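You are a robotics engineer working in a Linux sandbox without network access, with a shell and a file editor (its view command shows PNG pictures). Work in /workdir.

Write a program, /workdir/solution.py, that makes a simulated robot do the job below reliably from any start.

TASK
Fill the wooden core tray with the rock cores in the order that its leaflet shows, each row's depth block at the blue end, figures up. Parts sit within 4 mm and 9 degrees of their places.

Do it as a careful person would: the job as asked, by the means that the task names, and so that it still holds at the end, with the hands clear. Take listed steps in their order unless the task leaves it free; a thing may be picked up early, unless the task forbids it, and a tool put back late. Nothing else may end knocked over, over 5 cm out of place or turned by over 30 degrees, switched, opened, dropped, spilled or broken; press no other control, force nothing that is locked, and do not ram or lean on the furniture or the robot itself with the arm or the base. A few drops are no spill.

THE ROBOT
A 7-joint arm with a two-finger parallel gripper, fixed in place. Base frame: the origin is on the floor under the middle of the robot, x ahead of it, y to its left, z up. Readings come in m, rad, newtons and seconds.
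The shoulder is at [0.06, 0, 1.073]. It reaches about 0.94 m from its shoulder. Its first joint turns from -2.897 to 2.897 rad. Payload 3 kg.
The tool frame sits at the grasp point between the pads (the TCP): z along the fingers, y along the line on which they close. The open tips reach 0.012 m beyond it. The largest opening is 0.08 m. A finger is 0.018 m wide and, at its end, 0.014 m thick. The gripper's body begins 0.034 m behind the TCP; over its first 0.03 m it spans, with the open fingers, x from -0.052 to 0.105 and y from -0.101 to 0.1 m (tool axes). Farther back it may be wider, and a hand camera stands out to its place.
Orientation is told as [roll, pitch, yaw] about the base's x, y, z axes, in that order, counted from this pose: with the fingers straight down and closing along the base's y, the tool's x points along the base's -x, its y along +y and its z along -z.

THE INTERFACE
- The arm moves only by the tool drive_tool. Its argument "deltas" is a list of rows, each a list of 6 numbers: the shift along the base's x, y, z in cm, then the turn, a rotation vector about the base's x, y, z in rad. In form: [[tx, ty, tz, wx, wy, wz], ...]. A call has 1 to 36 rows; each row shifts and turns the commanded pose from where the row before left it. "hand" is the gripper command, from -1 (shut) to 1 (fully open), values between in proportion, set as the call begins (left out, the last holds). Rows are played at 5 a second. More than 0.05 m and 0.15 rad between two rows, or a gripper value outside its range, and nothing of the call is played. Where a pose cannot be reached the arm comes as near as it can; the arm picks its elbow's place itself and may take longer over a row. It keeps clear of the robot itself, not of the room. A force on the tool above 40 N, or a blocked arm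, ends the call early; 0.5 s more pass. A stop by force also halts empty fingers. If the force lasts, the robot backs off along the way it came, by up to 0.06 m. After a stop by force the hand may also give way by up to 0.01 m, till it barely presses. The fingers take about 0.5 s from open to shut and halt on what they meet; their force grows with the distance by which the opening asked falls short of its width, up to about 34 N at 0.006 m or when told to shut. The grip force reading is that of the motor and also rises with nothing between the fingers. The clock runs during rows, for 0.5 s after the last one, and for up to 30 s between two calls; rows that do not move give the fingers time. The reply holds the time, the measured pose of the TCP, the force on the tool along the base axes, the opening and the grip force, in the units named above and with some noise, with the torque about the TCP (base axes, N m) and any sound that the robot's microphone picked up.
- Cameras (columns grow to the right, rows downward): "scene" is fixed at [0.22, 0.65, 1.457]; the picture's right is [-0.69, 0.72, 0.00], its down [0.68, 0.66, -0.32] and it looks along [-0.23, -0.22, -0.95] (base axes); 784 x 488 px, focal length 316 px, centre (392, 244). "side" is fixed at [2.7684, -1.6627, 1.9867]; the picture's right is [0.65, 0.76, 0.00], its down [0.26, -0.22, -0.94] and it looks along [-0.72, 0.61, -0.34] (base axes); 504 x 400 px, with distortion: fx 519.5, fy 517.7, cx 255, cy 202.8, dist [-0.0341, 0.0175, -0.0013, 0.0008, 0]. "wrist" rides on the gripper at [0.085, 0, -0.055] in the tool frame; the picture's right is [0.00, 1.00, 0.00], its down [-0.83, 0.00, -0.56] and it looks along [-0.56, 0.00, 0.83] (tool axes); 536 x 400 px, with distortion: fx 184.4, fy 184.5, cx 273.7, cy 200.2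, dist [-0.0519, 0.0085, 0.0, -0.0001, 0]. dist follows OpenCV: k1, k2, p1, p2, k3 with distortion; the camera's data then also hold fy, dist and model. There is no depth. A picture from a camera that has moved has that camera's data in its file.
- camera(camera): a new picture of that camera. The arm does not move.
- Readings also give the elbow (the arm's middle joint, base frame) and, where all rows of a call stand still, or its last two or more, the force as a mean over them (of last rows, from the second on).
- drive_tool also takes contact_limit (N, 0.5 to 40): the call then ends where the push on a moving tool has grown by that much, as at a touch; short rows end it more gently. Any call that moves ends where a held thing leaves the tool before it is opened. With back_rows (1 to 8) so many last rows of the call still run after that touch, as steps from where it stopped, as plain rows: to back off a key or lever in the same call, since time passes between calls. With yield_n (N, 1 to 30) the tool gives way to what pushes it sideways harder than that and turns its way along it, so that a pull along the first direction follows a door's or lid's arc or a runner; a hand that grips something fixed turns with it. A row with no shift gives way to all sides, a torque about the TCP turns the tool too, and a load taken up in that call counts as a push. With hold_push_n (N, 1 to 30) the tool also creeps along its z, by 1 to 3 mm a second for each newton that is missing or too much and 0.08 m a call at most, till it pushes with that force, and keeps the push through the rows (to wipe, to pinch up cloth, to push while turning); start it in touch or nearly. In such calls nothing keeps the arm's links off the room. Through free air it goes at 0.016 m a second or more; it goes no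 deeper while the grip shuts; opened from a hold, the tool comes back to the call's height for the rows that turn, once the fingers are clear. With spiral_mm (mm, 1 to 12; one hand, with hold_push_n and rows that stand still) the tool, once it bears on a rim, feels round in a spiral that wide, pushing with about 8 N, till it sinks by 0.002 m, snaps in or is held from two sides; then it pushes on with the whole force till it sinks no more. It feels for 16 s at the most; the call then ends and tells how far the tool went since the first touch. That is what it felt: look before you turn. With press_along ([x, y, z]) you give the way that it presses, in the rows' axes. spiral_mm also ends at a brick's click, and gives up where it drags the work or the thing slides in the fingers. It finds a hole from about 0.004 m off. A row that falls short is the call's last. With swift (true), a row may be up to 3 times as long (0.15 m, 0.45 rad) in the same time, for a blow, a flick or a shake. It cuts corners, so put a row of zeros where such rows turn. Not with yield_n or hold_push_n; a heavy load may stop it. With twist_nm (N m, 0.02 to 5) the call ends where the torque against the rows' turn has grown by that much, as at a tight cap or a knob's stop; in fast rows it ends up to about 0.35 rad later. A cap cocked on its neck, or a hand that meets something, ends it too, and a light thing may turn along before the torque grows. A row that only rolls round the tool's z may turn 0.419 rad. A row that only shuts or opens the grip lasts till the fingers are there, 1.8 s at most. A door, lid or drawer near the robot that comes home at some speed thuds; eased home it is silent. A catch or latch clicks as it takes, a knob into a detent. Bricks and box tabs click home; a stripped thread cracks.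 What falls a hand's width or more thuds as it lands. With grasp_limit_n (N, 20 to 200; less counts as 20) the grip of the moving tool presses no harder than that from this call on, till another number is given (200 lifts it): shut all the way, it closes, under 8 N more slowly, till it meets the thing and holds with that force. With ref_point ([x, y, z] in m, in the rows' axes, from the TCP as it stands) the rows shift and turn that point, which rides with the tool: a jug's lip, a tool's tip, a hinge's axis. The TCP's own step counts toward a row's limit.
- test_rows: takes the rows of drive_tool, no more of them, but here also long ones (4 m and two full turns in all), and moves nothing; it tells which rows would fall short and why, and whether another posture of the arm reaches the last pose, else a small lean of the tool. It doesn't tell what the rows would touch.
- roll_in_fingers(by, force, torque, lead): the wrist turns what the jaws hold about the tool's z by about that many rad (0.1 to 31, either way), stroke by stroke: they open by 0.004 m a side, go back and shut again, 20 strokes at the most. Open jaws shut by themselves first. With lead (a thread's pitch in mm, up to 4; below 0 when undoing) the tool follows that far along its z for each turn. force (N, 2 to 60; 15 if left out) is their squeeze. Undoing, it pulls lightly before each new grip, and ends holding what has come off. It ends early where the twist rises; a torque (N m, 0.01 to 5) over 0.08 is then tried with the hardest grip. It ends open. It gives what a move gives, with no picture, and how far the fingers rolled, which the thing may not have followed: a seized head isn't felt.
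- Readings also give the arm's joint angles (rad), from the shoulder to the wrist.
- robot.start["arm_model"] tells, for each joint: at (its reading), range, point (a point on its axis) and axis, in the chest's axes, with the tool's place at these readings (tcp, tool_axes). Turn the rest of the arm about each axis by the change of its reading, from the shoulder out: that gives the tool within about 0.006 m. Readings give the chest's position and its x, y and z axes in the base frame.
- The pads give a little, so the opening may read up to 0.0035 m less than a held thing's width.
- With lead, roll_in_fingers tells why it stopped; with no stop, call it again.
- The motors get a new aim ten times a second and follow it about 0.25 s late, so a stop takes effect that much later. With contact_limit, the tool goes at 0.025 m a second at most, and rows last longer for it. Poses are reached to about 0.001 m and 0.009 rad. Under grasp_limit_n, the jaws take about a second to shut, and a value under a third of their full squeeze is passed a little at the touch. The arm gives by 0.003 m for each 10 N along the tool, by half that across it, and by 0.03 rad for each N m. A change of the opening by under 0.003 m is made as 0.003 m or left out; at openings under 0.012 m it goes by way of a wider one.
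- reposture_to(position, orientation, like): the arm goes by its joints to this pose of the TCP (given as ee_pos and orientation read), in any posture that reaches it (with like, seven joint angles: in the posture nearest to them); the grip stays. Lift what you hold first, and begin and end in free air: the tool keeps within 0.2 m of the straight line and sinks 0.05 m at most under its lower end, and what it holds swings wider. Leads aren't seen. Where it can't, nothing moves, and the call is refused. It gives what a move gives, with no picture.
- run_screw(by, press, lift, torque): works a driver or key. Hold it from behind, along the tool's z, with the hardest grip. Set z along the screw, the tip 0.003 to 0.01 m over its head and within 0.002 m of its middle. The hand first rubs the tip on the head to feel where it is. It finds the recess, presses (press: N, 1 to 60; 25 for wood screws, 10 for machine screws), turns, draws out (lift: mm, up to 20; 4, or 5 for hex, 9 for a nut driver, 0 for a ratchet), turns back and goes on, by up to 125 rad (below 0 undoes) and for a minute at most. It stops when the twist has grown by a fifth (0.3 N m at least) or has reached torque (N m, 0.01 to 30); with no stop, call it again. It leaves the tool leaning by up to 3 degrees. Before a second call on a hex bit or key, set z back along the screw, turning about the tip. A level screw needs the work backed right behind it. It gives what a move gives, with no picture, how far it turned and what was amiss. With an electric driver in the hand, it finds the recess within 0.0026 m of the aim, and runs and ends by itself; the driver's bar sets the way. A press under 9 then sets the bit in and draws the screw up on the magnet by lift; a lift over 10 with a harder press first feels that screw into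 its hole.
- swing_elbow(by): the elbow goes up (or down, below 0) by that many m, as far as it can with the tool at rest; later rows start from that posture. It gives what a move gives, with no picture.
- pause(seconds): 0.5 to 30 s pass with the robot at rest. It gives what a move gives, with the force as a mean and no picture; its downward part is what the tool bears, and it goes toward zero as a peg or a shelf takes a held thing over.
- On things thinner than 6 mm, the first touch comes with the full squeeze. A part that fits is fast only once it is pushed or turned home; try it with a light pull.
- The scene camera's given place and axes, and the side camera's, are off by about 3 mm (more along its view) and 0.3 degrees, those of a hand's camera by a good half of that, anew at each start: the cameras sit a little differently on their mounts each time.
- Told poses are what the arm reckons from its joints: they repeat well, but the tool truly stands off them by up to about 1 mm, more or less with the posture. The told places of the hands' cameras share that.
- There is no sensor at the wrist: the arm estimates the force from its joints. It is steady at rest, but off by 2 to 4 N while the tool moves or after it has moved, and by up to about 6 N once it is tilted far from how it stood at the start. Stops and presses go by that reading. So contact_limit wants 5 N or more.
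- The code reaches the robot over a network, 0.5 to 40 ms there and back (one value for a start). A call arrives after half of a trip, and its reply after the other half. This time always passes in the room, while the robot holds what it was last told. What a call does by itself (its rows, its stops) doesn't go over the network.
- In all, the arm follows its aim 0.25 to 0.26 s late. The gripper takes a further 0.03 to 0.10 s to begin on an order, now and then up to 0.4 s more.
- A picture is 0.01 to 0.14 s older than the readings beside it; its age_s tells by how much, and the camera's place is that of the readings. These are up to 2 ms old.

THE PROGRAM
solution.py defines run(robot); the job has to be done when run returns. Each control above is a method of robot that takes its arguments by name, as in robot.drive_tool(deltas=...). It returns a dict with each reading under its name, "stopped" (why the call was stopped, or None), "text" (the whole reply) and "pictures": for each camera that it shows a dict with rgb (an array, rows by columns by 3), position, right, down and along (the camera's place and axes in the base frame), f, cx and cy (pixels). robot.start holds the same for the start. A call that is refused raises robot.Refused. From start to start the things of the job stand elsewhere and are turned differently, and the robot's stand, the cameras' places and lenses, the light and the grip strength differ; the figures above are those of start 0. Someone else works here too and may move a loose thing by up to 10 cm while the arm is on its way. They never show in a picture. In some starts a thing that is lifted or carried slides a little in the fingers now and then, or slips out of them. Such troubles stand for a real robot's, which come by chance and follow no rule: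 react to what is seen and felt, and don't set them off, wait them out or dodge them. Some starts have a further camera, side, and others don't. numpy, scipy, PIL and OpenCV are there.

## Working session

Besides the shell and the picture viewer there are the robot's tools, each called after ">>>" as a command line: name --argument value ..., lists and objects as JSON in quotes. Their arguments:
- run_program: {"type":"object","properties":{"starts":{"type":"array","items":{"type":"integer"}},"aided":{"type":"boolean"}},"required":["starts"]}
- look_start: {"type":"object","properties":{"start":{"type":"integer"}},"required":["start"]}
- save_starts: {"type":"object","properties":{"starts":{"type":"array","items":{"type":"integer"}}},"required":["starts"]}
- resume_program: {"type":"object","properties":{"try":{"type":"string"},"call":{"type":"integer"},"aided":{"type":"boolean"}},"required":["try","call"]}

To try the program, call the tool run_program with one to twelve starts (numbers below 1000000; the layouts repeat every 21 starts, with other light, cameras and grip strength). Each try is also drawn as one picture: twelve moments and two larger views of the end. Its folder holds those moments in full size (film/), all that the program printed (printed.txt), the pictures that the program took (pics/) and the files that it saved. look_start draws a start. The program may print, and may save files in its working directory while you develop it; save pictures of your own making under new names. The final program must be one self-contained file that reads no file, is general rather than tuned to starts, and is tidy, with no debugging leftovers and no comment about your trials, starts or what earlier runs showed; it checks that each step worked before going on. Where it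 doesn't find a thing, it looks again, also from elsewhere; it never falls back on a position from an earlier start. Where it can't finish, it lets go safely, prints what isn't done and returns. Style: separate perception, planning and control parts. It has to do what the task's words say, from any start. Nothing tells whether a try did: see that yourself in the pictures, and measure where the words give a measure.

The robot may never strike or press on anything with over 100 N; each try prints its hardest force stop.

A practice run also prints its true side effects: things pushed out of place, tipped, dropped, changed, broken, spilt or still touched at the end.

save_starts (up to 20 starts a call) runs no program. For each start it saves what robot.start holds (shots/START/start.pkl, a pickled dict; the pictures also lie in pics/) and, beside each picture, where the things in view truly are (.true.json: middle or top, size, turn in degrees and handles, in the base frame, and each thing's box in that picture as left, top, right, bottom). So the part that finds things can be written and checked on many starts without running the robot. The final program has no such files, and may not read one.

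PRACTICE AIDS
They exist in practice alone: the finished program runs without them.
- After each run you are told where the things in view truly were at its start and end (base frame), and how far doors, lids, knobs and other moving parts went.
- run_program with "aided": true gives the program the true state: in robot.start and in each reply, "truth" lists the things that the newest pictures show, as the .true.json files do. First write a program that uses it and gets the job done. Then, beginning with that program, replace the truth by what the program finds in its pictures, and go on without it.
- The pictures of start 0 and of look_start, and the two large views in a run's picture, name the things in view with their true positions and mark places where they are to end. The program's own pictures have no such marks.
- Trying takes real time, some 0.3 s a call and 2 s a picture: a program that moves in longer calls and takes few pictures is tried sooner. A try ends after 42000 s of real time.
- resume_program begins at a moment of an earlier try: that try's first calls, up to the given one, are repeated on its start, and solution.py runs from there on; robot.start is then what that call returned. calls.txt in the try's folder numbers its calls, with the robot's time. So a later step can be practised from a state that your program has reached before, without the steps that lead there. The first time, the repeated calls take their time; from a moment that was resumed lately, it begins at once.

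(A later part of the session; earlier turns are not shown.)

View /workdir/dev/m_a.png

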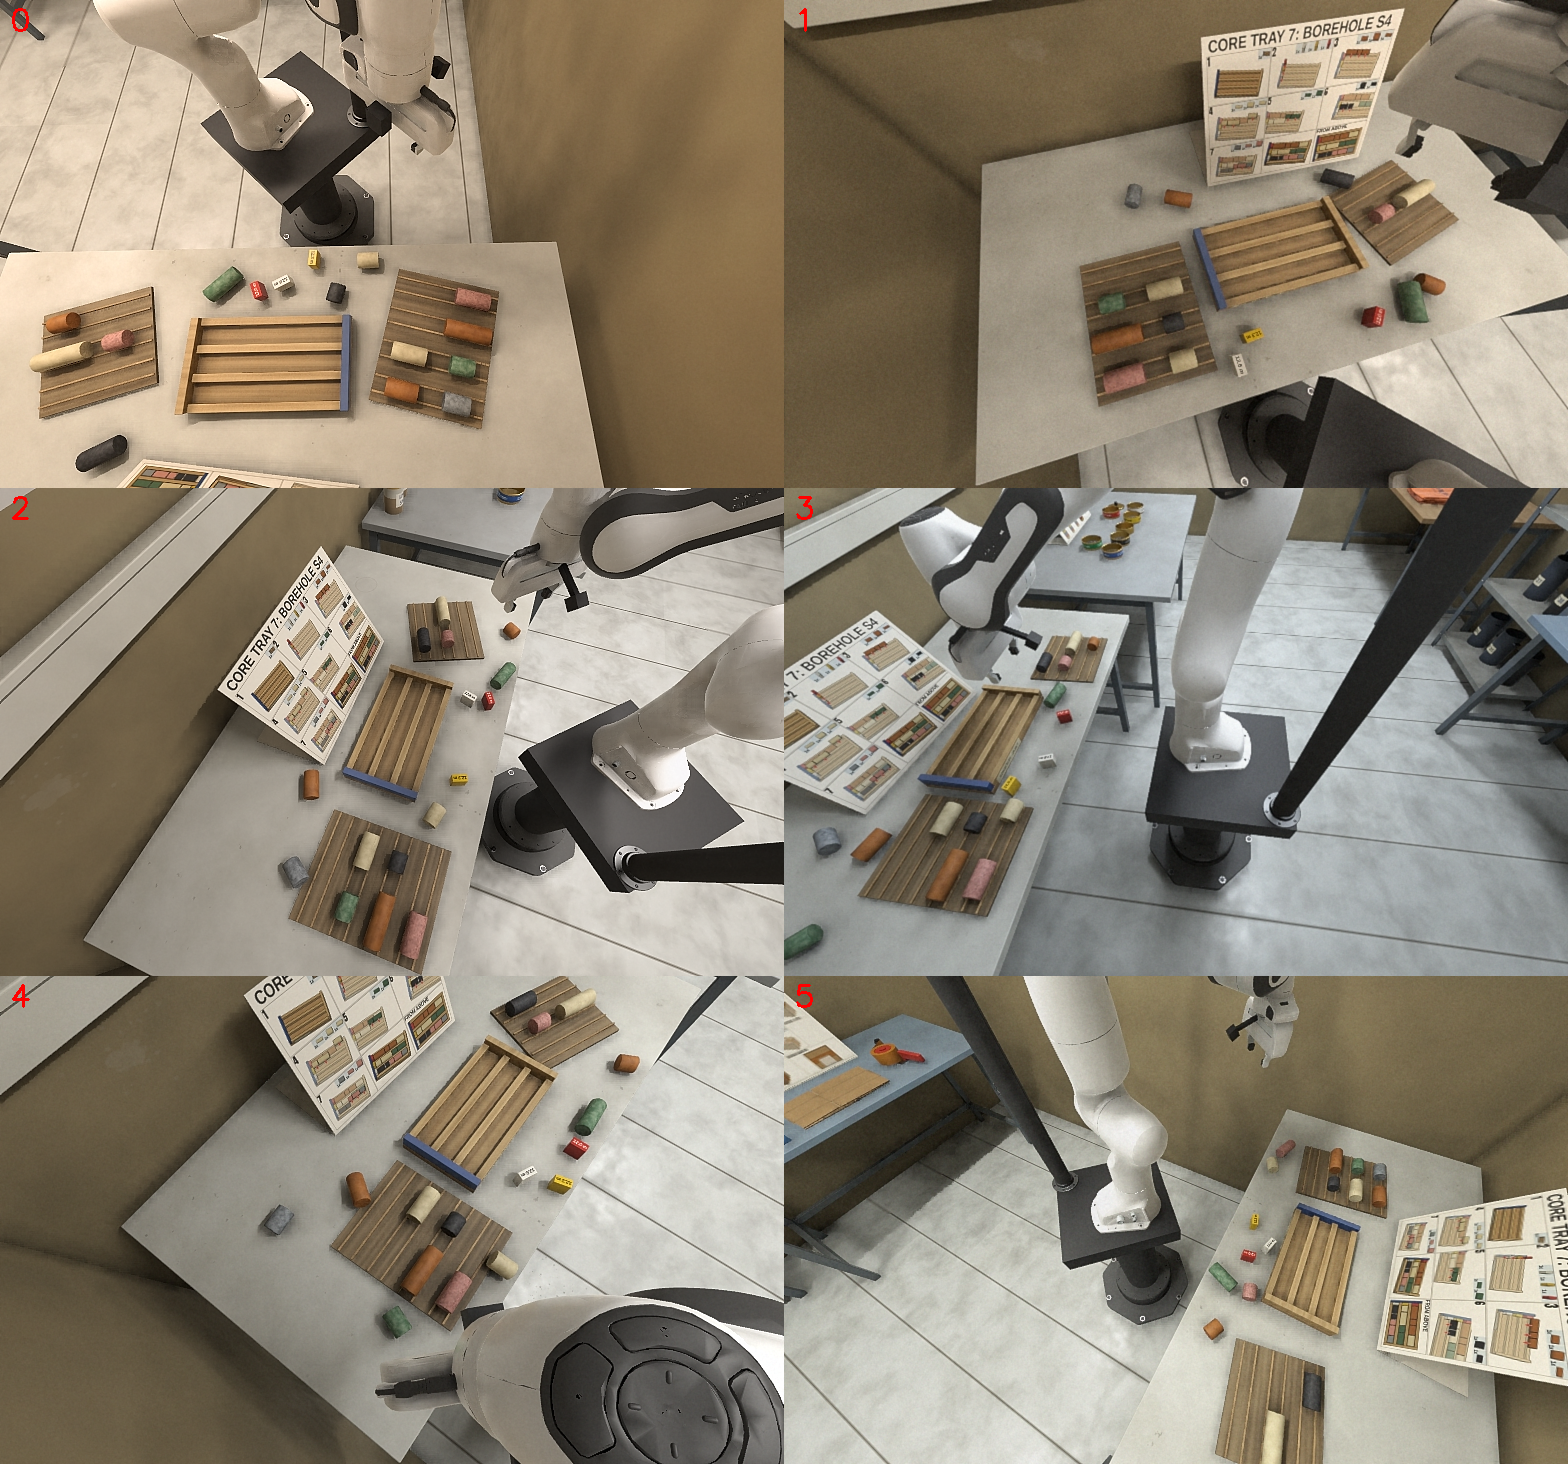

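View /workdir/runs/003_start1/pics/000_wrist.png

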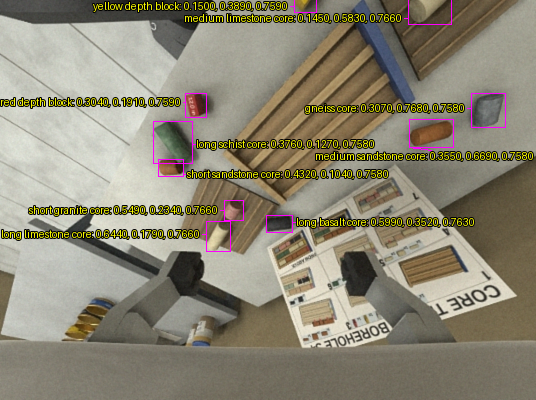

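View /workdir/dev/m_b.png

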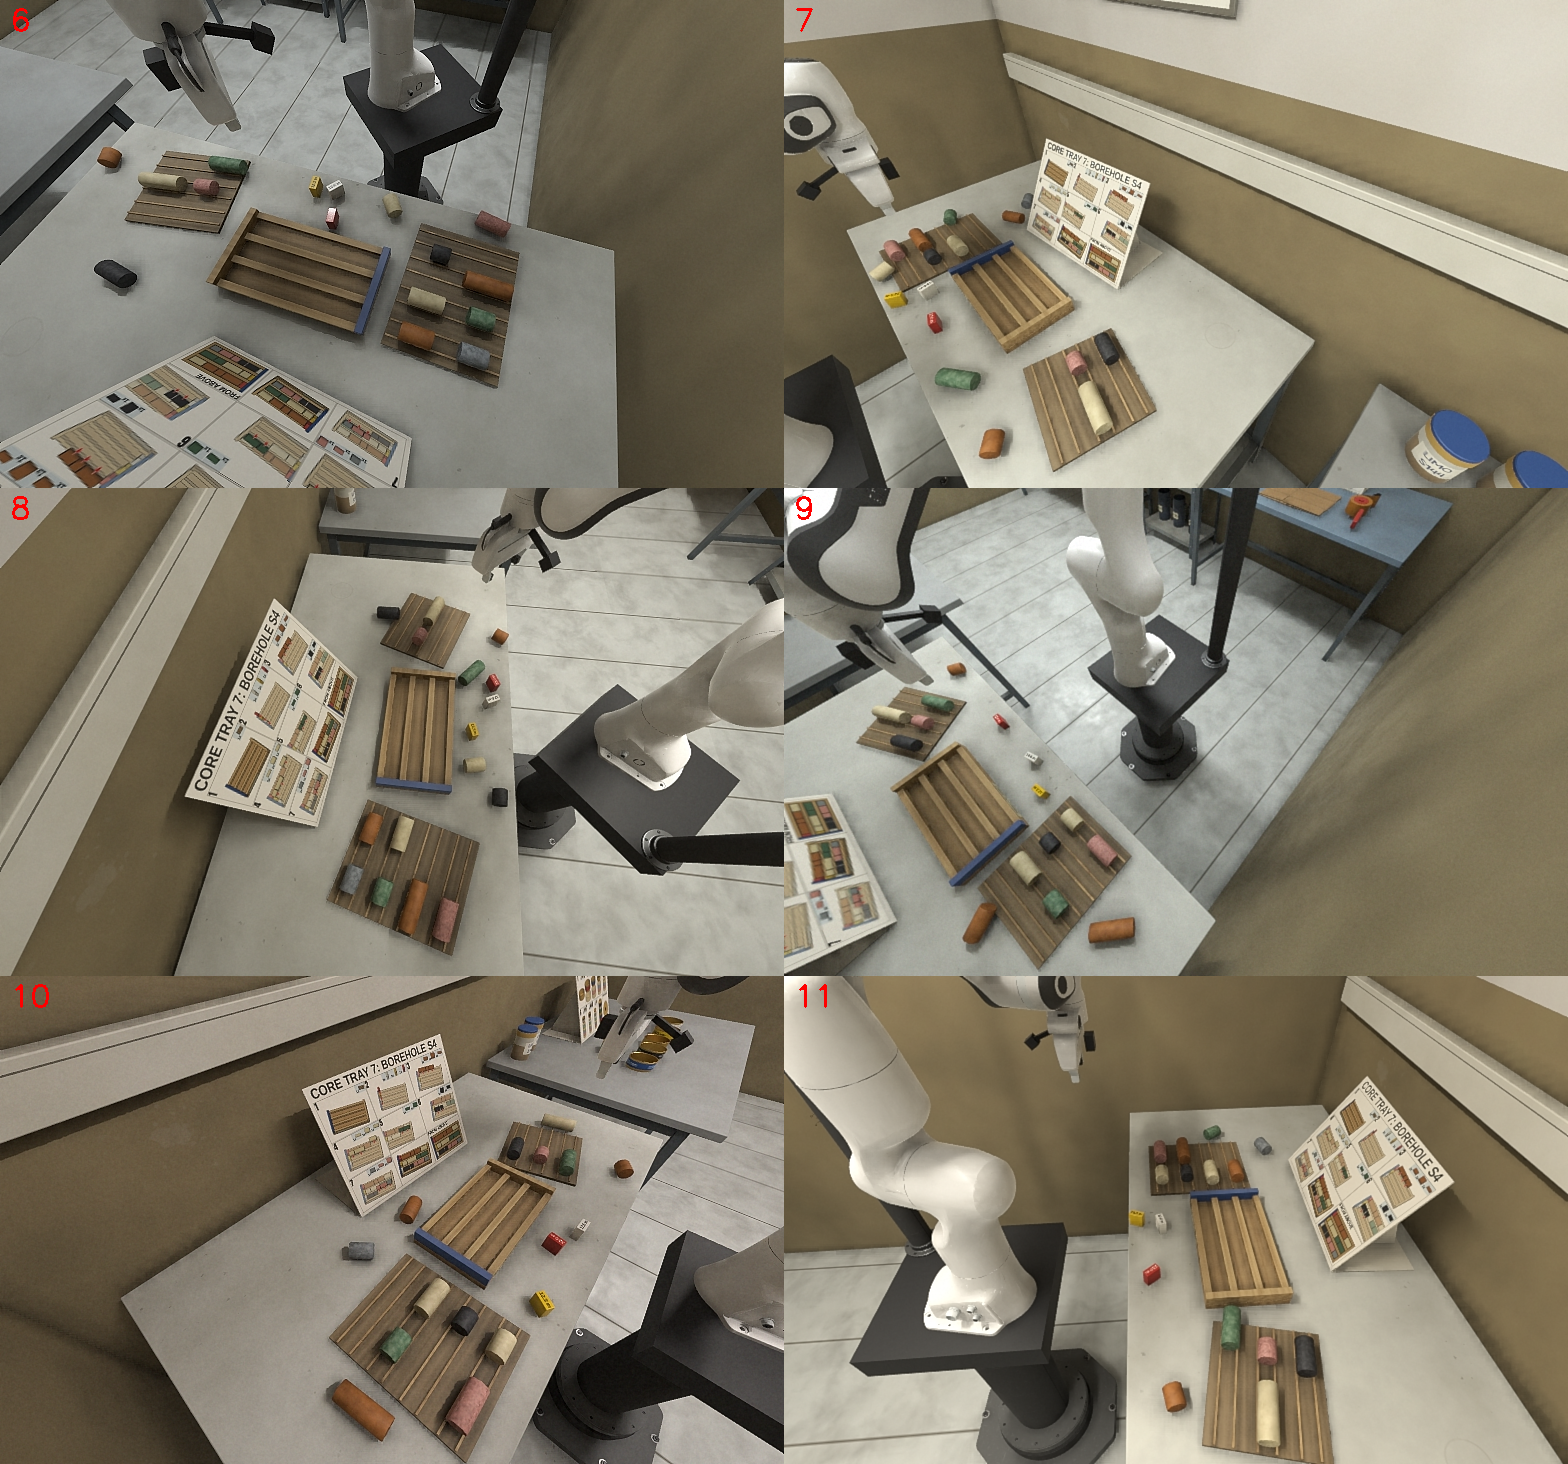

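View /workdir/dev/m_c.png

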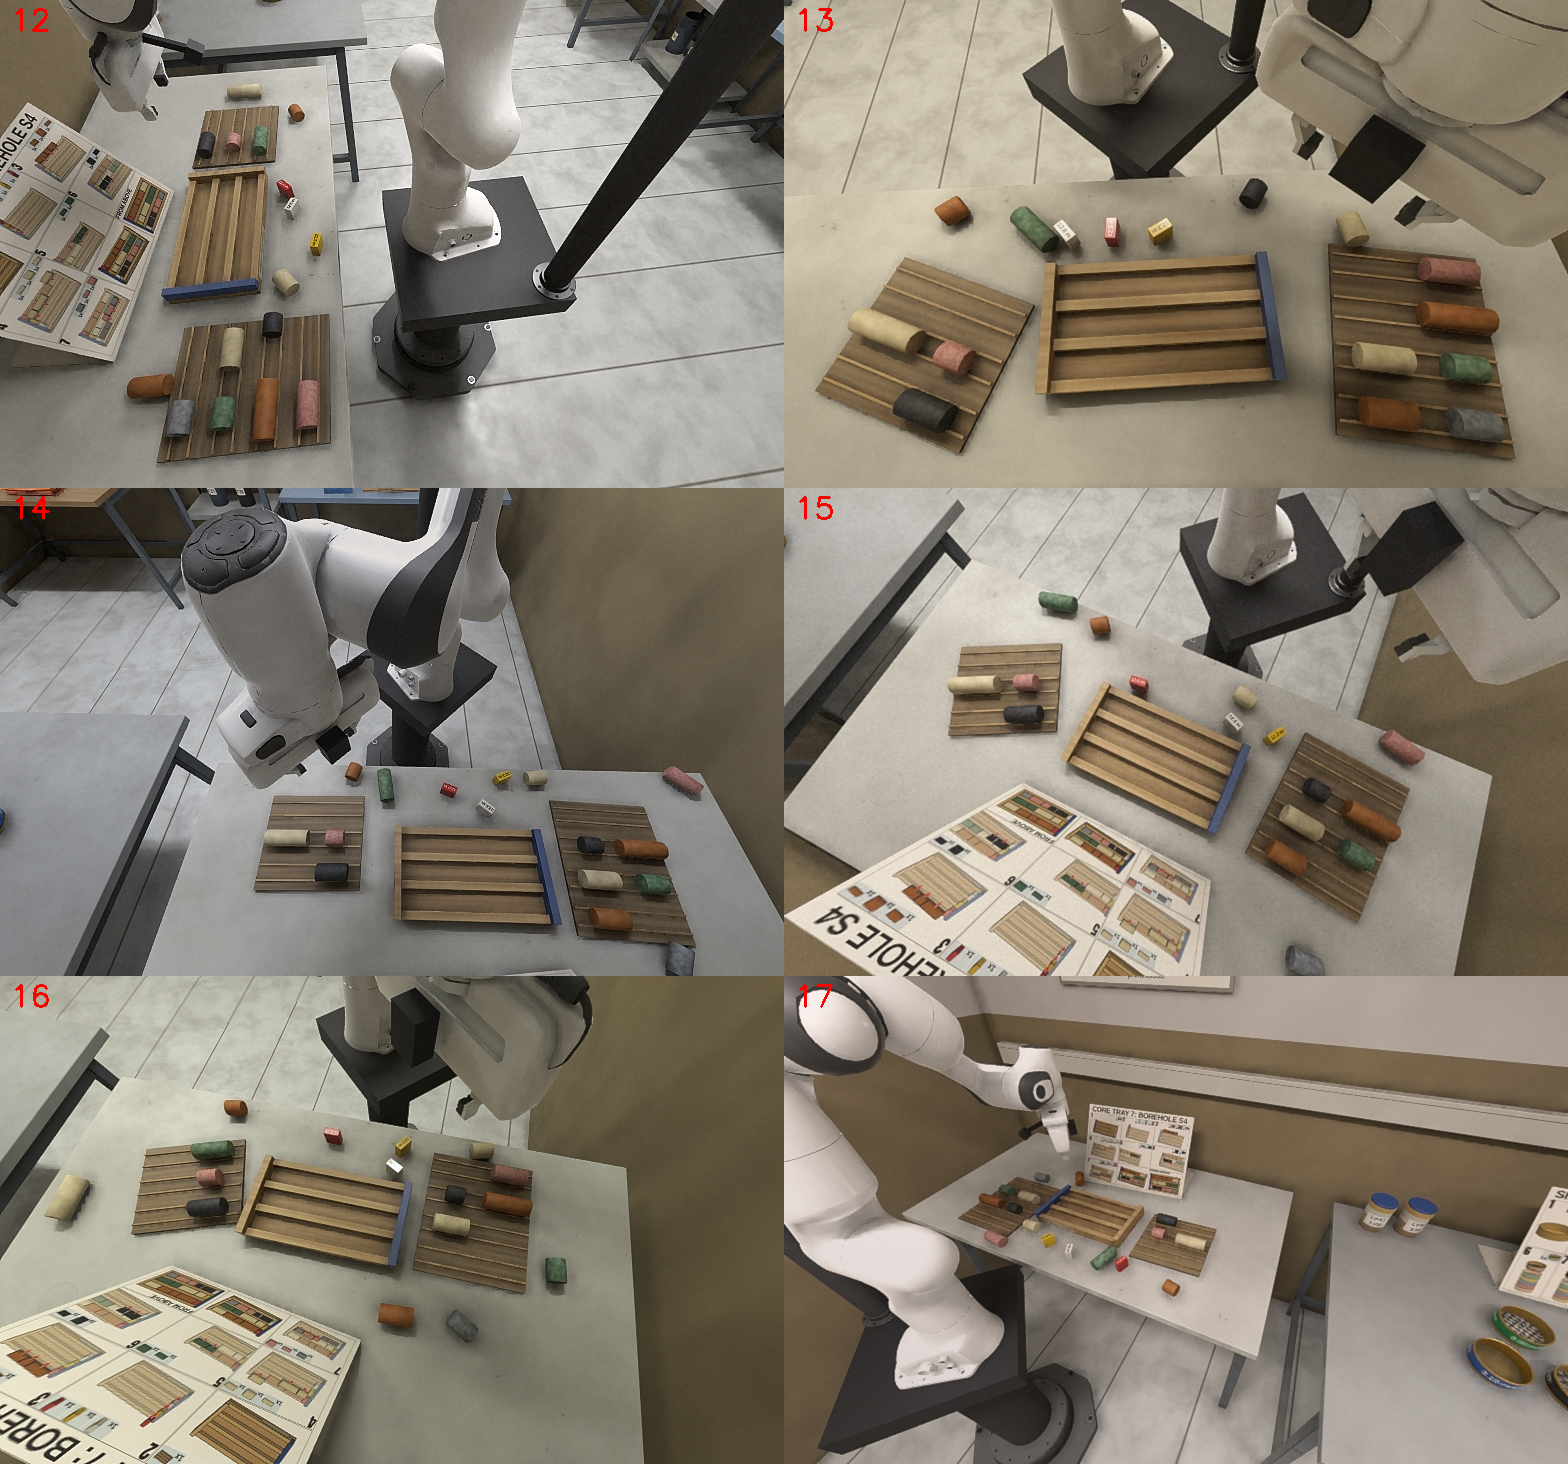

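View /workdir/dev/m_d.png

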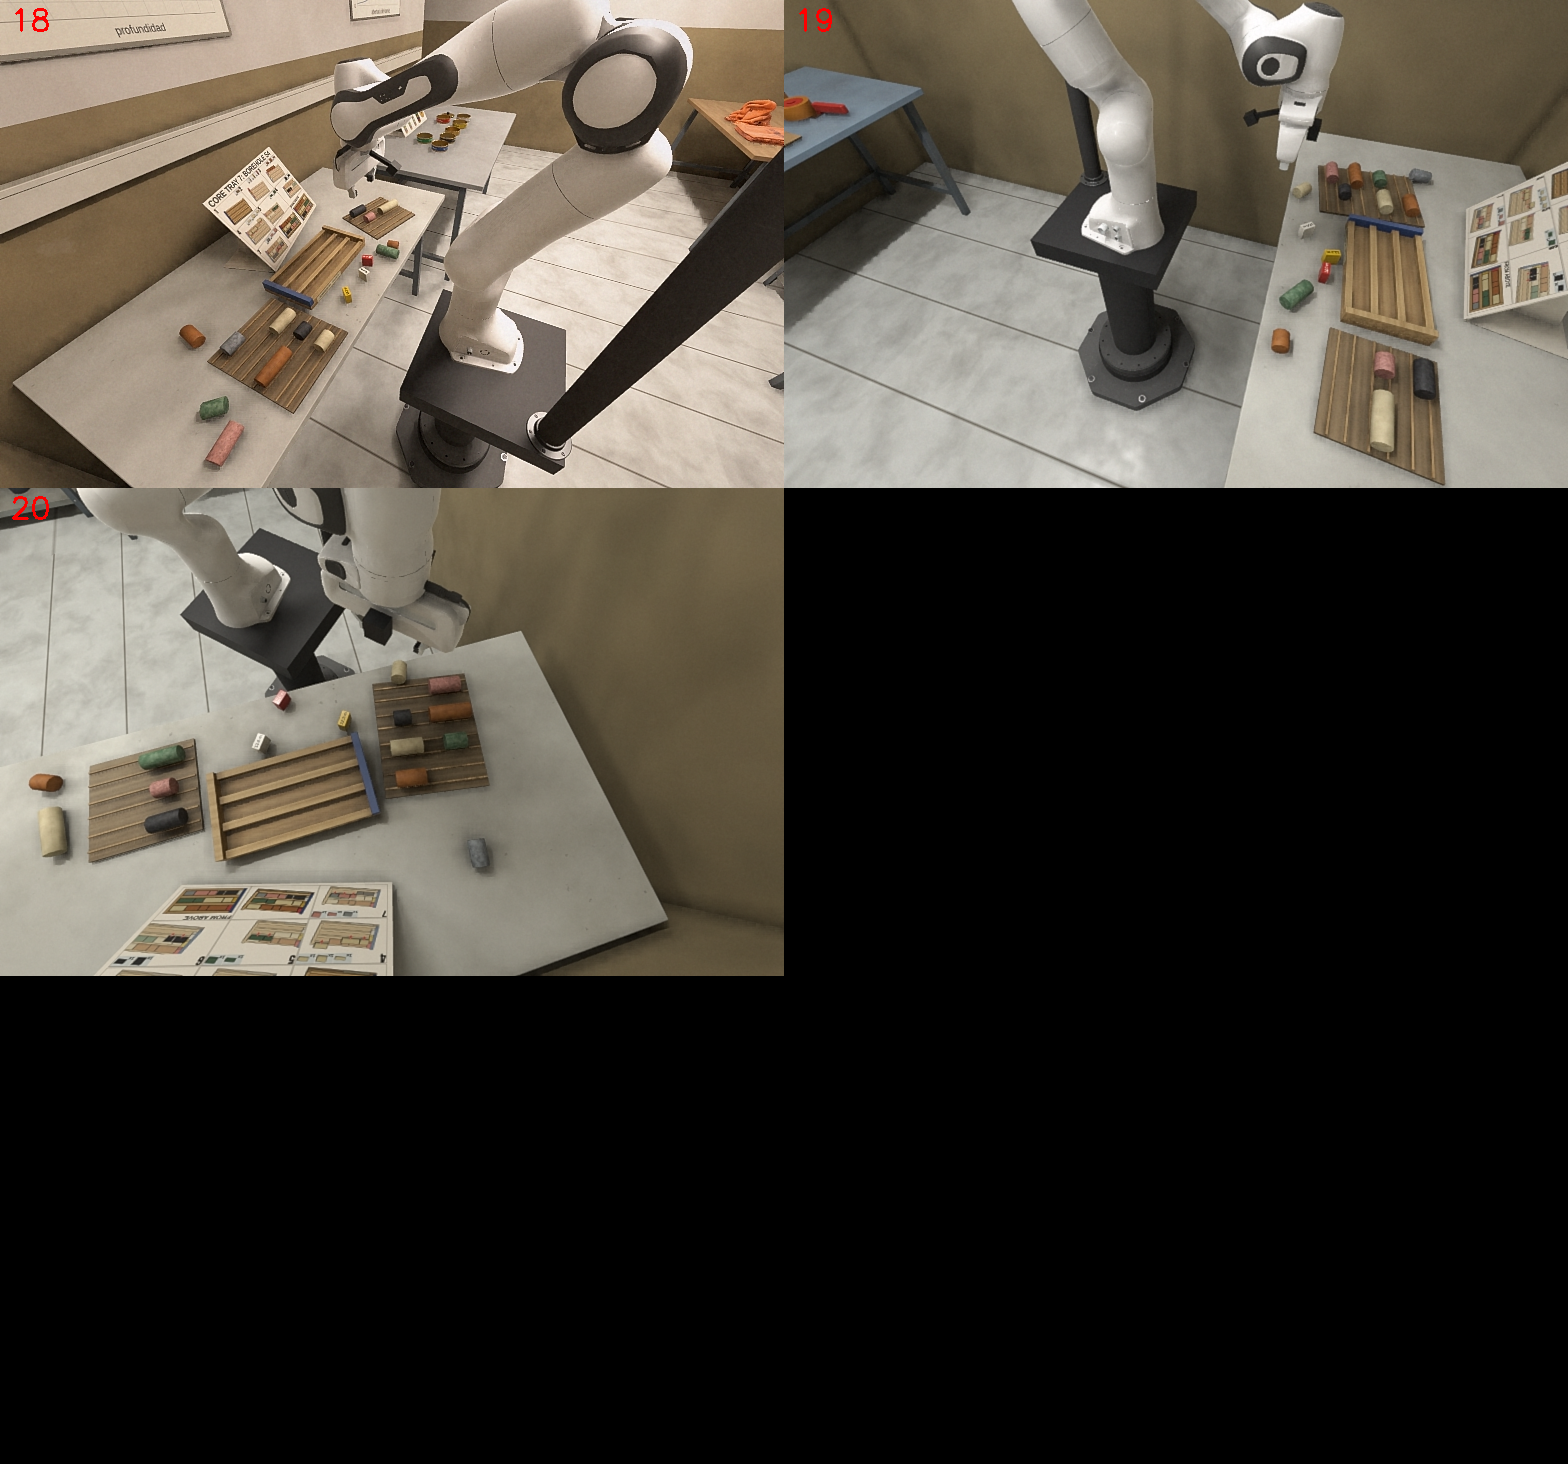

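```bash
cd /workdir && python3 -c "
import pickle,cv2,numpy as np,json,glob
ims=[]
for s,box in ((15,(0,280,440,488)),(16,(0,280,440,488)),(6,(0,280,440,488))):
    d=pickle.load(open(f'shots/{s}/start.pkl','rb'))
    im=d['pictures']['scene']['rgb'][box[1]:box[3],box[0]:box[2],::-1]
    ims.append(cv2.resize(im[::-1,::-1],None,fx=2.5,fy=2.5,interpolation=cv2.INTER_CUBIC))
cv2.imwrite('dev/l.png',np.vstack(ims))
for s in range(21):
    T={}
    for f in glob.glob(f'shots/{s}/pics/*.true.json'):
        for t in json.load(open(f))['things']: T[t['name']]=t
    print(s,len(T),'maxreach',max(round(np.hypot(t['centre'][0]-.06,t['centre'][1]),3) for t in T.values()),'min',min(round(np.hypot(t['centre'][0]-.06,t['centre'][1]),3) for t in T.values()), 'ang',[round(f(np.degrees(np.arctan2(t['centre'][1],t['centre'][0]-.06)) for t in T.values())) for f in (min,max)])
    for n,t in T.items():
        if t['tilt']!=0 or t['centre'][2] not in (.758,.759,.766) or s==1: print('    ',n,t['centre'],t['size'],t['yaw'],t['tilt'],t['foot_top_z'], [k for k in t if k not in ('name','centre','size','yaw','tilt','foot_top_z','box')])
"
```

```text
0 16 maxreach 0.823 min 0.413 ang [10, 93]
     long basalt core [0.739, 0.38, 0.758] [0.068, 0.036, 0.036] 159.0 86 [0.739, 0.778] []
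1 16 maxreach 0.807 min 0.31 ang [16, 99]
     red depth block [0.304, 0.191, 0.759] [0.036, 0.018, 0.038] 2.0 0 [0.74, 0.778] []
     long sandstone core [0.018, 0.612, 0.766] [0.095, 0.036, 0.036] -45.0 0 [0.748, 0.784] []
     short sandstone core [0.432, 0.104, 0.758] [0.04, 0.036, 0.036] -86.0 45 [0.733, 0.783] []
     medium sandstone core [0.355, 0.669, 0.758] [0.065, 0.036, 0.036] -73.0 0 [0.74, 0.776] []
     medium limestone core [0.145, 0.583, 0.766] [0.072, 0.036, 0.036] -45.0 0 [0.748, 0.784] []
     yellow depth block [0.15, 0.389, 0.759] [0.036, 0.018, 0.038] 139.0 0 [0.74, 0.778] []
     short limestone core [0.046, 0.484, 0.766] [0.048, 0.036, 0.036] -45.0 0 [0.748, 0.784] []
     long limestone core [0.644, 0.179, 0.766] [0.096, 0.036, 0.036] -30.0 0 [0.748, 0.784] []
     short schist core [0.067, 0.661, 0.766] [0.048, 0.036, 0.036] -45.0 0 [0.748, 0.784] []
     long schist core [0.376, 0.127, 0.758] [0.08, 0.036, 0.036] -157.0 0 [0.74, 0.776] []
     white depth block [0.09, 0.391, 0.759] [0.036, 0.018, 0.038] -136.0 0 [0.74, 0.778] []
     long basalt core [0.599, 0.352, 0.763] [0.068, 0.036, 0.036] 93.0 9 [0.739, 0.787] []
     short basalt core [0.095, 0.534, 0.766] [0.04, 0.036, 0.036] -45.0 0 [0.748, 0.784] []
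     short granite core [0.549, 0.234, 0.766] [0.04, 0.036, 0.036] -30.0 0 [0.748, 0.784] []
     long granite core [-0.032, 0.562, 0.766] [0.072, 0.036, 0.036] -45.0 0 [0.748, 0.784] []
     gneiss core [0.307, 0.768, 0.758] [0.052, 0.036, 0.036] -157.0 0 [0.74, 0.776] []
2 16 maxreach 0.835 min 0.347 ang [5, 101]
     gneiss core [0.135, 0.832, 0.762] [0.052, 0.036, 0.036] -166.0 11 [0.738, 0.786] []
3 16 maxreach 0.885 min 0.387 ang [-43, 45]
4 16 maxreach 0.878 min 0.378 ang [-10, 69]
     medium sandstone core [0.514, 0.524, 0.762] [0.065, 0.036, 0.036] -171.0 10 [0.738, 0.787] []
     short limestone core [0.321, 0.274, 0.763] [0.048, 0.036, 0.036] -131.0 14 [0.74, 0.787] []
5 16 maxreach 0.82 min 0.352 ang [-78, 8]
6 16 maxreach 0.817 min 0.39 ang [-7, 90]
     short sandstone core [0.823, -0.094, 0.758] [0.04, 0.036, 0.036] -115.0 12 [0.737, 0.78] []
     long schist core [0.558, 0.077, 0.766] [0.08, 0.036, 0.036] -37.0 4 [0.747, 0.786] []
     long basalt core [0.84, 0.244, 0.758] [0.068, 0.036, 0.036] 126.0 1 [0.74, 0.777] []
     short basalt core [0.212, 0.523, 0.766] [0.04, 0.036, 0.036] 134.0 22 [0.742, 0.79] []
7 16 maxreach 0.849 min 0.291 ang [-40, 58]
     short limestone core [0.316, 0.41, 0.763] [0.048, 0.036, 0.036] 8.0 15 [0.739, 0.787] []
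8 16 maxreach 0.777 min 0.355 ang [3, 91]
     medium limestone core [0.234, 0.616, 0.766] [0.072, 0.036, 0.036] -58.0 7 [0.746, 0.786] []
     long schist core [0.447, 0.184, 0.758] [0.08, 0.036, 0.036] -85.0 143 [0.733, 0.784] []
     long basalt core [0.769, 0.235, 0.763] [0.068, 0.036, 0.036] -142.0 9 [0.739, 0.786] []
9 16 maxreach 0.879 min 0.419 ang [-47, 43]
     medium sandstone core [0.776, 0.266, 0.763] [0.065, 0.036, 0.036] -160.0 9 [0.739, 0.786] []
10 16 maxreach 0.753 min 0.3 ang [-41, 59]
     long limestone core [0.558, -0.341, 0.758] [0.096, 0.036, 0.036] 14.0 66 [0.735, 0.782] []
11 16 maxreach 0.838 min 0.326 ang [-35, 52]
     long schist core [0.536, -0.126, 0.766] [0.08, 0.036, 0.036] 77.0 1 [0.748, 0.784] []
12 16 maxreach 0.731 min 0.265 ang [-55, 51]
     medium sandstone core [0.618, 0.284, 0.762] [0.065, 0.036, 0.036] -4.0 8 [0.74, 0.785] []
     long limestone core [0.525, -0.564, 0.758] [0.096, 0.036, 0.036] 179.0 179 [0.74, 0.777] []
     short basalt core [0.411, 0.199, 0.766] [0.04, 0.036, 0.036] -92.0 22 [0.742, 0.789] []
13 16 maxreach 0.82 min 0.349 ang [6, 95]
     short limestone core [0.031, 0.546, 0.762] [0.048, 0.036, 0.036] -132.0 11 [0.739, 0.785] []
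     long schist core [0.369, 0.165, 0.758] [0.08, 0.036, 0.036] -91.0 22 [0.734, 0.782] []
14 16 maxreach 0.816 min 0.36 ang [-81, 18]
     long granite core [0.728, 0.219, 0.758] [0.072, 0.036, 0.036] -1.0 46 [0.733, 0.784] []
     gneiss core [0.857, -0.173, 0.762] [0.052, 0.036, 0.036] -71.0 10 [0.739, 0.785] []
15 16 maxreach 0.879 min 0.388 ang [-1, 102]
     long schist core [0.513, -0.006, 0.758] [0.08, 0.036, 0.036] 149.0 41 [0.733, 0.784] []
     gneiss core [0.294, 0.847, 0.758] [0.052, 0.036, 0.036] -43.0 57 [0.734, 0.783] []
16 16 maxreach 0.822 min 0.363 ang [6, 92]
     long limestone core [0.878, 0.08, 0.758] [0.096, 0.036, 0.036] -130.0 30 [0.734, 0.783] []
17 16 maxreach 0.676 min 0.322 ang [-6, 87]
     medium sandstone core [0.409, 0.576, 0.758] [0.065, 0.036, 0.036] 84.0 122 [0.734, 0.783] []
18 16 maxreach 0.742 min 0.36 ang [-45, 51]
     short sandstone core [0.391, -0.24, 0.758] [0.04, 0.036, 0.036] 11.0 68 [0.734, 0.782] []
     short schist core [0.518, 0.433, 0.758] [0.048, 0.036, 0.036] 42.0 149 [0.734, 0.783] []
19 16 maxreach 0.888 min 0.441 ang [-28, 41]
     gneiss core [0.799, 0.493, 0.762] [0.052, 0.036, 0.036] -170.0 10 [0.74, 0.785] []
20 16 maxreach 0.853 min 0.323 ang [-7, 93]
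     short limestone core [0.048, 0.474, 0.763] [0.048, 0.036, 0.036] 22.0 14 [0.739, 0.787] []
```

View /workdir/dev/l.png

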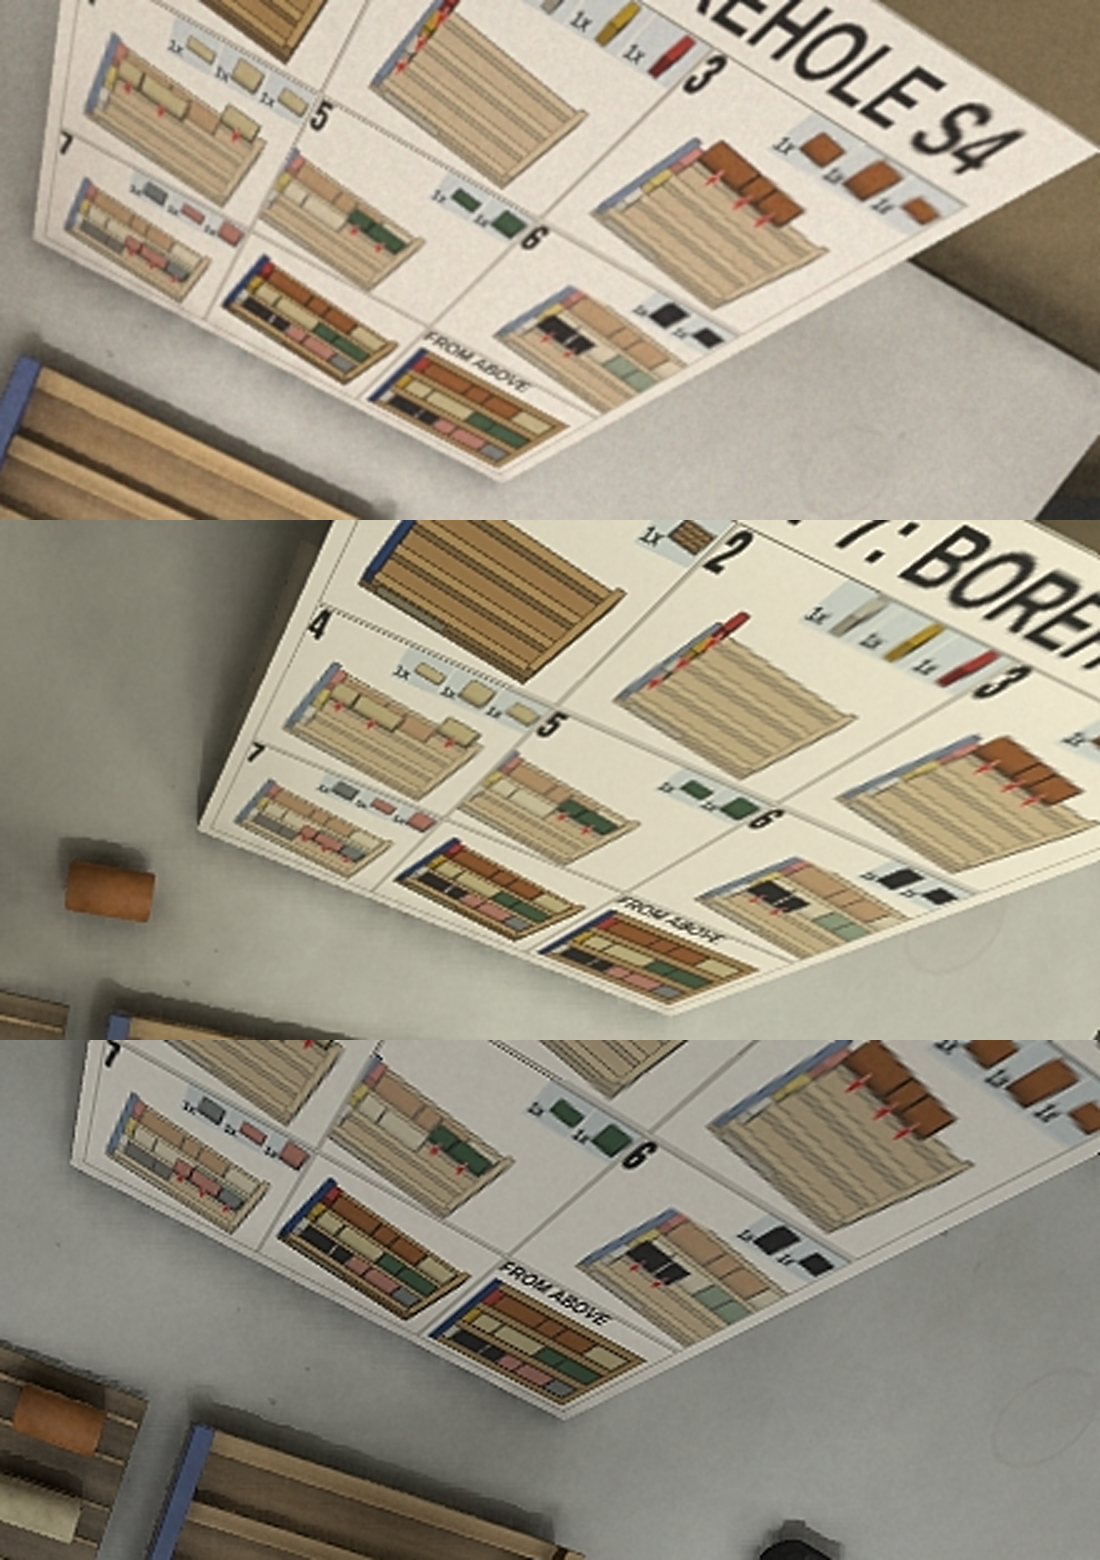

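View /workdir/runs/003_start1/pics/000_scene.png

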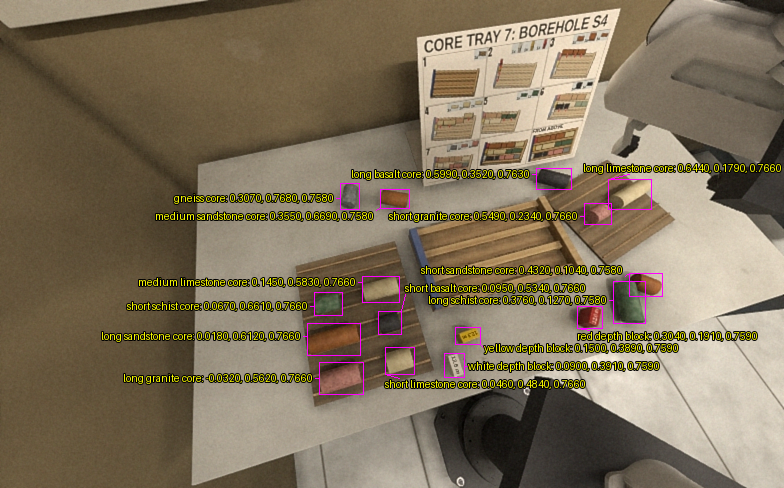

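```bash
cd /workdir && cat > dev/util.py <<'EOF'
import pickle,cv2,numpy as np,json,glob
def load(s): return pickle.load(open(f'/workdir/shots/{s}/start.pkl','rb'))
def truth(s):
    T={}
    for f in glob.glob(f'/workdir/shots/{s}/pics/*.true.json'):
        for t in json.load(open(f))['things']: T[t['name']]=t
    return T
def proj(p,X):
    X=np.asarray(X,float)-p['position']
    z=X@p['along']; x=X@p['right']/z; y=X@p['down']/z
    d=p.get('dist')
    if d is not None:
        r=x*x+y*y; k=1+d[0]*r+d[1]*r*r+d[4]*r**3
        x,y=x*k+2*d[2]*x*y+d[3]*(r+2*x*x), y*k+d[2]*(r+2*y*y)+2*d[3]*x*y
    return np.stack([p['cx']+p['f']*x,p['cy']+p.get('fy',p['f'])*y],-1)
def ray(p,uv):
    uv=np.asarray(uv,float).reshape(-1,2)
    K=np.array([[p['f'],0,p['cx']],[0,p.get('fy',p['f']),p['cy']],[0,0,1]])
    d=np.asarray(p.get('dist',np.zeros(5)),float)
    n=cv2.undistortPointsIter(uv[:,None],K,d,None,None,(3,50,1e-9))[:,0]
    return n[:,:1]*p['right']+n[:,1:]*p['down']+p['along']
def back(p,uv,z):
    r=ray(p,uv); return p['position']+r*((z-p['position'][2])/r[:,2:])
def warp(p,o,ax,ay,w,h,res):
    u,v=np.meshgrid((np.arange(w)-w/2+.5)*res,(np.arange(h)-h/2+.5)*res)
    X=np.asarray(o)+u[...,None]*np.asarray(ax)+v[...,None]*np.asarray(ay)
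    m=proj(p,X).astype(np.float32)
    return cv2.remap(p['rgb'],m[...,0],m[...,1],cv2.INTER_CUBIC)
def pic(path):
    p=json.load(open(path+'.json'))
    p={k:(np.array(v,float) if isinstance(v,list) else v) for k,v in p.items()}
    p['rgb']=cv2.imread(path+'.png')[:,:,::-1].copy()
    return p
def save(n,im): cv2.imwrite('/workdir/dev/'+n,np.ascontiguousarray(im[:,:,::-1]) if im.ndim==3 else im)
def grid(ims,n):
    ims=list(ims)
    while len(ims)%n: ims.append(ims[0]*0)
    return np.vstack([np.hstack(ims[i:i+n]) for i in range(0,len(ims),n)])
EOF
cd dev && python3 -c "
from util import *
p=load(1)['pictures']['scene']
print(back(p,[(412,229),(438,307),(541,198),(580,267)],.775))
print(back(p,[(423,186),(580,158)],.745))
p=load(13)['pictures']['scene']
c=back(p,[(262,264),(252,394),(482,252),(501,379)],.775);print(c)
o=c.mean(0);ax=(c[0]+c[1]-c[2]-c[3]);ax/=np.linalg.norm(ax);ay=np.array([ax[1],-ax[0],0])
o[2]=.765
save('t.png',warp(p,o,ax,ay,1400,900,.0003))
"
```

```text
[[0.29757508 0.5905626  0.775     ]
 [0.17195875 0.46560923 0.775     ]
 [0.51961316 0.36612695 0.775     ]
 [0.39394689 0.24401087 0.775     ]]
[[0.43297253 0.62882216 0.745     ]
 [0.72139282 0.30608812 0.745     ]]
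[[0.3947574  0.23484338 0.775     ]
 [0.52289795 0.36270846 0.775     ]
 [0.16032185 0.47086305 0.775     ]
 [0.29052599 0.59750489 0.775     ]]
```

View /workdir/dev/t.png

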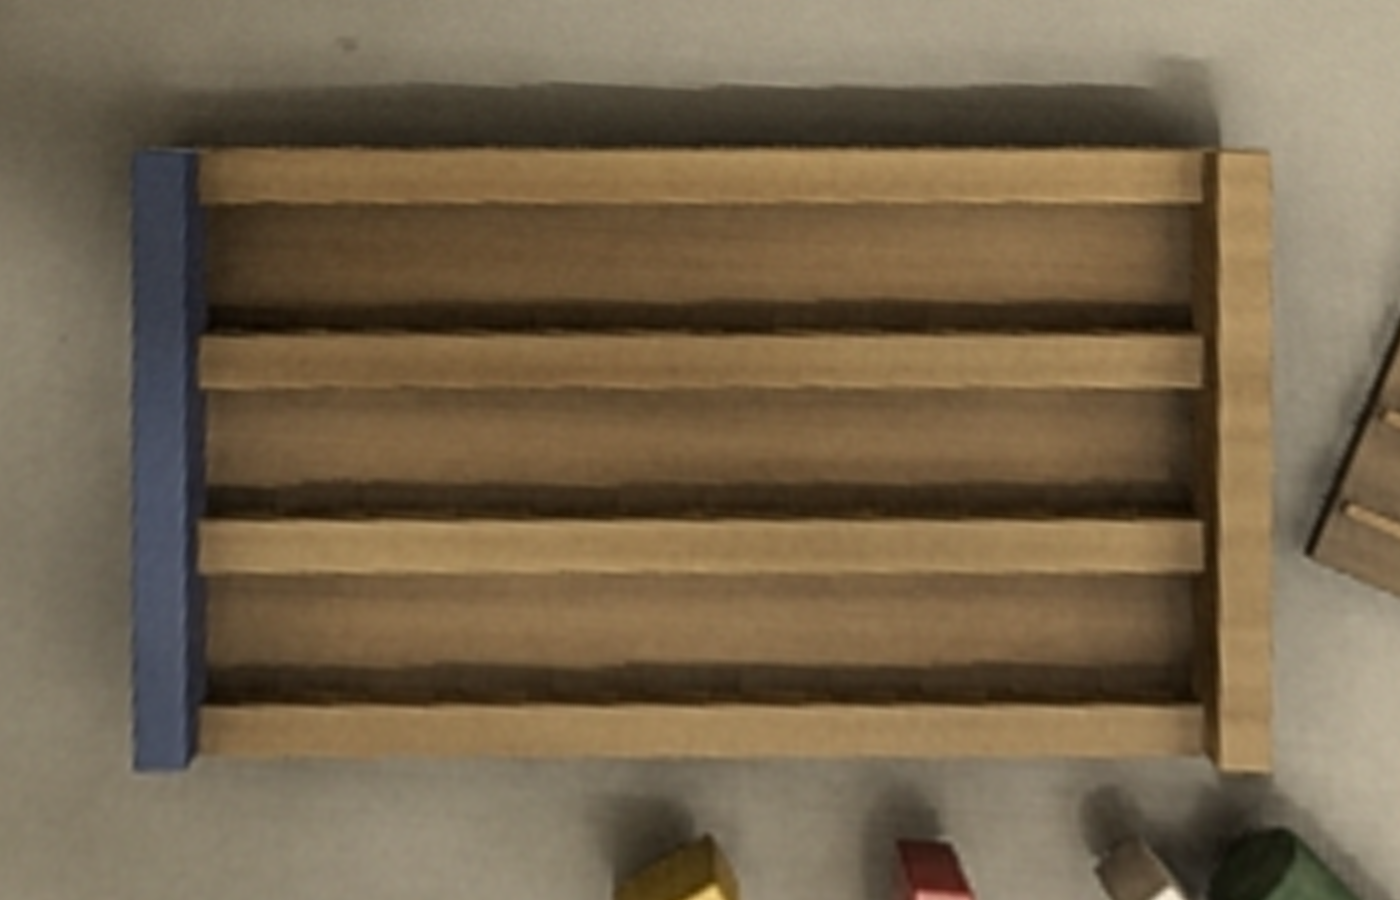

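```bash
cd /workdir && cat > dev/mot.py <<'EOF'
import numpy as np, pickle
from scipy.spatial.transform import Rotation as Rot
R0=np.diag([-1.,1,-1])
def rot(v): return Rot.from_rotvec(v).as_matrix()
def tool(yaw,tilt=0.):
    # yaw: heading of the tool's -x; tilt>0 leans the fingers toward that heading
    return rot([0,0,yaw])@rot([0,-tilt,0])@R0
CAM=np.array([.085,0,-.055]); LOOK=np.array([-.5625,0,.8268])
class Arm:
    def __init__(s,robot):
        s.r=robot; s.last=robot.start; s.sync()
    def sync(s):
        s.p=np.array(s.last['ee_pos']); s.R=Rot.from_euler('xyz',s.last['orientation']).as_matrix()@R0
    def rows(s,p,R,step=.045,ang=.14):
        d=np.asarray(p)-s.p; w=Rot.from_matrix(R@s.R.T).as_rotvec()
        n=max(1,int(np.ceil(max(np.linalg.norm(d)/step,np.linalg.norm(w)/ang))))
        return [list(np.r_[d*100,w]/n)]*n
    def go(s,p,R=None,step=.045,still=0,**kw):
        R=s.R if R is None else R
        rows=s.rows(p,R,step)+[[0.]*6]*still
        while rows:
            s.last=s.r.drive_tool(deltas=[[float(x) for x in r] for r in rows[:36]],**kw); rows=rows[36:]
            if s.last['stopped']:
                print('STOP',s.last['stopped']); s.sync(); return s.last
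        s.p=np.array(p,float); s.R=R
        return s.last
    def look(s,X,yaw,tilt,d):
        R=tool(yaw,tilt); s.go(np.asarray(X)-R@(CAM+LOOK*d),R,still=2)
        return s.r.camera(camera='wrist')
EOF
cat dev/mot.py > solution.py && cat >> solution.py <<'EOF'
def run(robot):
    a=Arm(robot)
    print([m for m in dir(robot) if not m.startswith('_')])
    c=np.array([.3458,.4166,.76]); u=np.array([.707,-.707,0]); v=np.array([.707,.707,0]); y=np.pi/4
    r=a.go(a.p+[0,0,-.02])
    print(r['text']); print(r.keys(), r['pictures'].keys())
    r=a.look(c,y,-.597,.22); print(r['text'], r.keys(), r['pictures'].keys())
    a.look(c-u*.12,y,-.597,.15)
    a.look(c+u*.12,y,-.597,.15)
    a.look(c+u*.12,y,0,.17)
    a.look(c-u*.12,y,0,.17)
    a.look(c,y,0,.25)
    a.look(c-u*.08,y+np.pi/2,0,.2)
    a.look(c+u*.08,y-np.pi/2,0,.2)
    L=np.array([.675,.40,.79])
    a.look(L,y,.3,.3)
    a.look(L,y,.3,.2)
    print(robot.test_rows(deltas=[[40,0,0,0,0,0]]))
    robot.camera(camera='scene')
EOF
```

```text
(no output)
```

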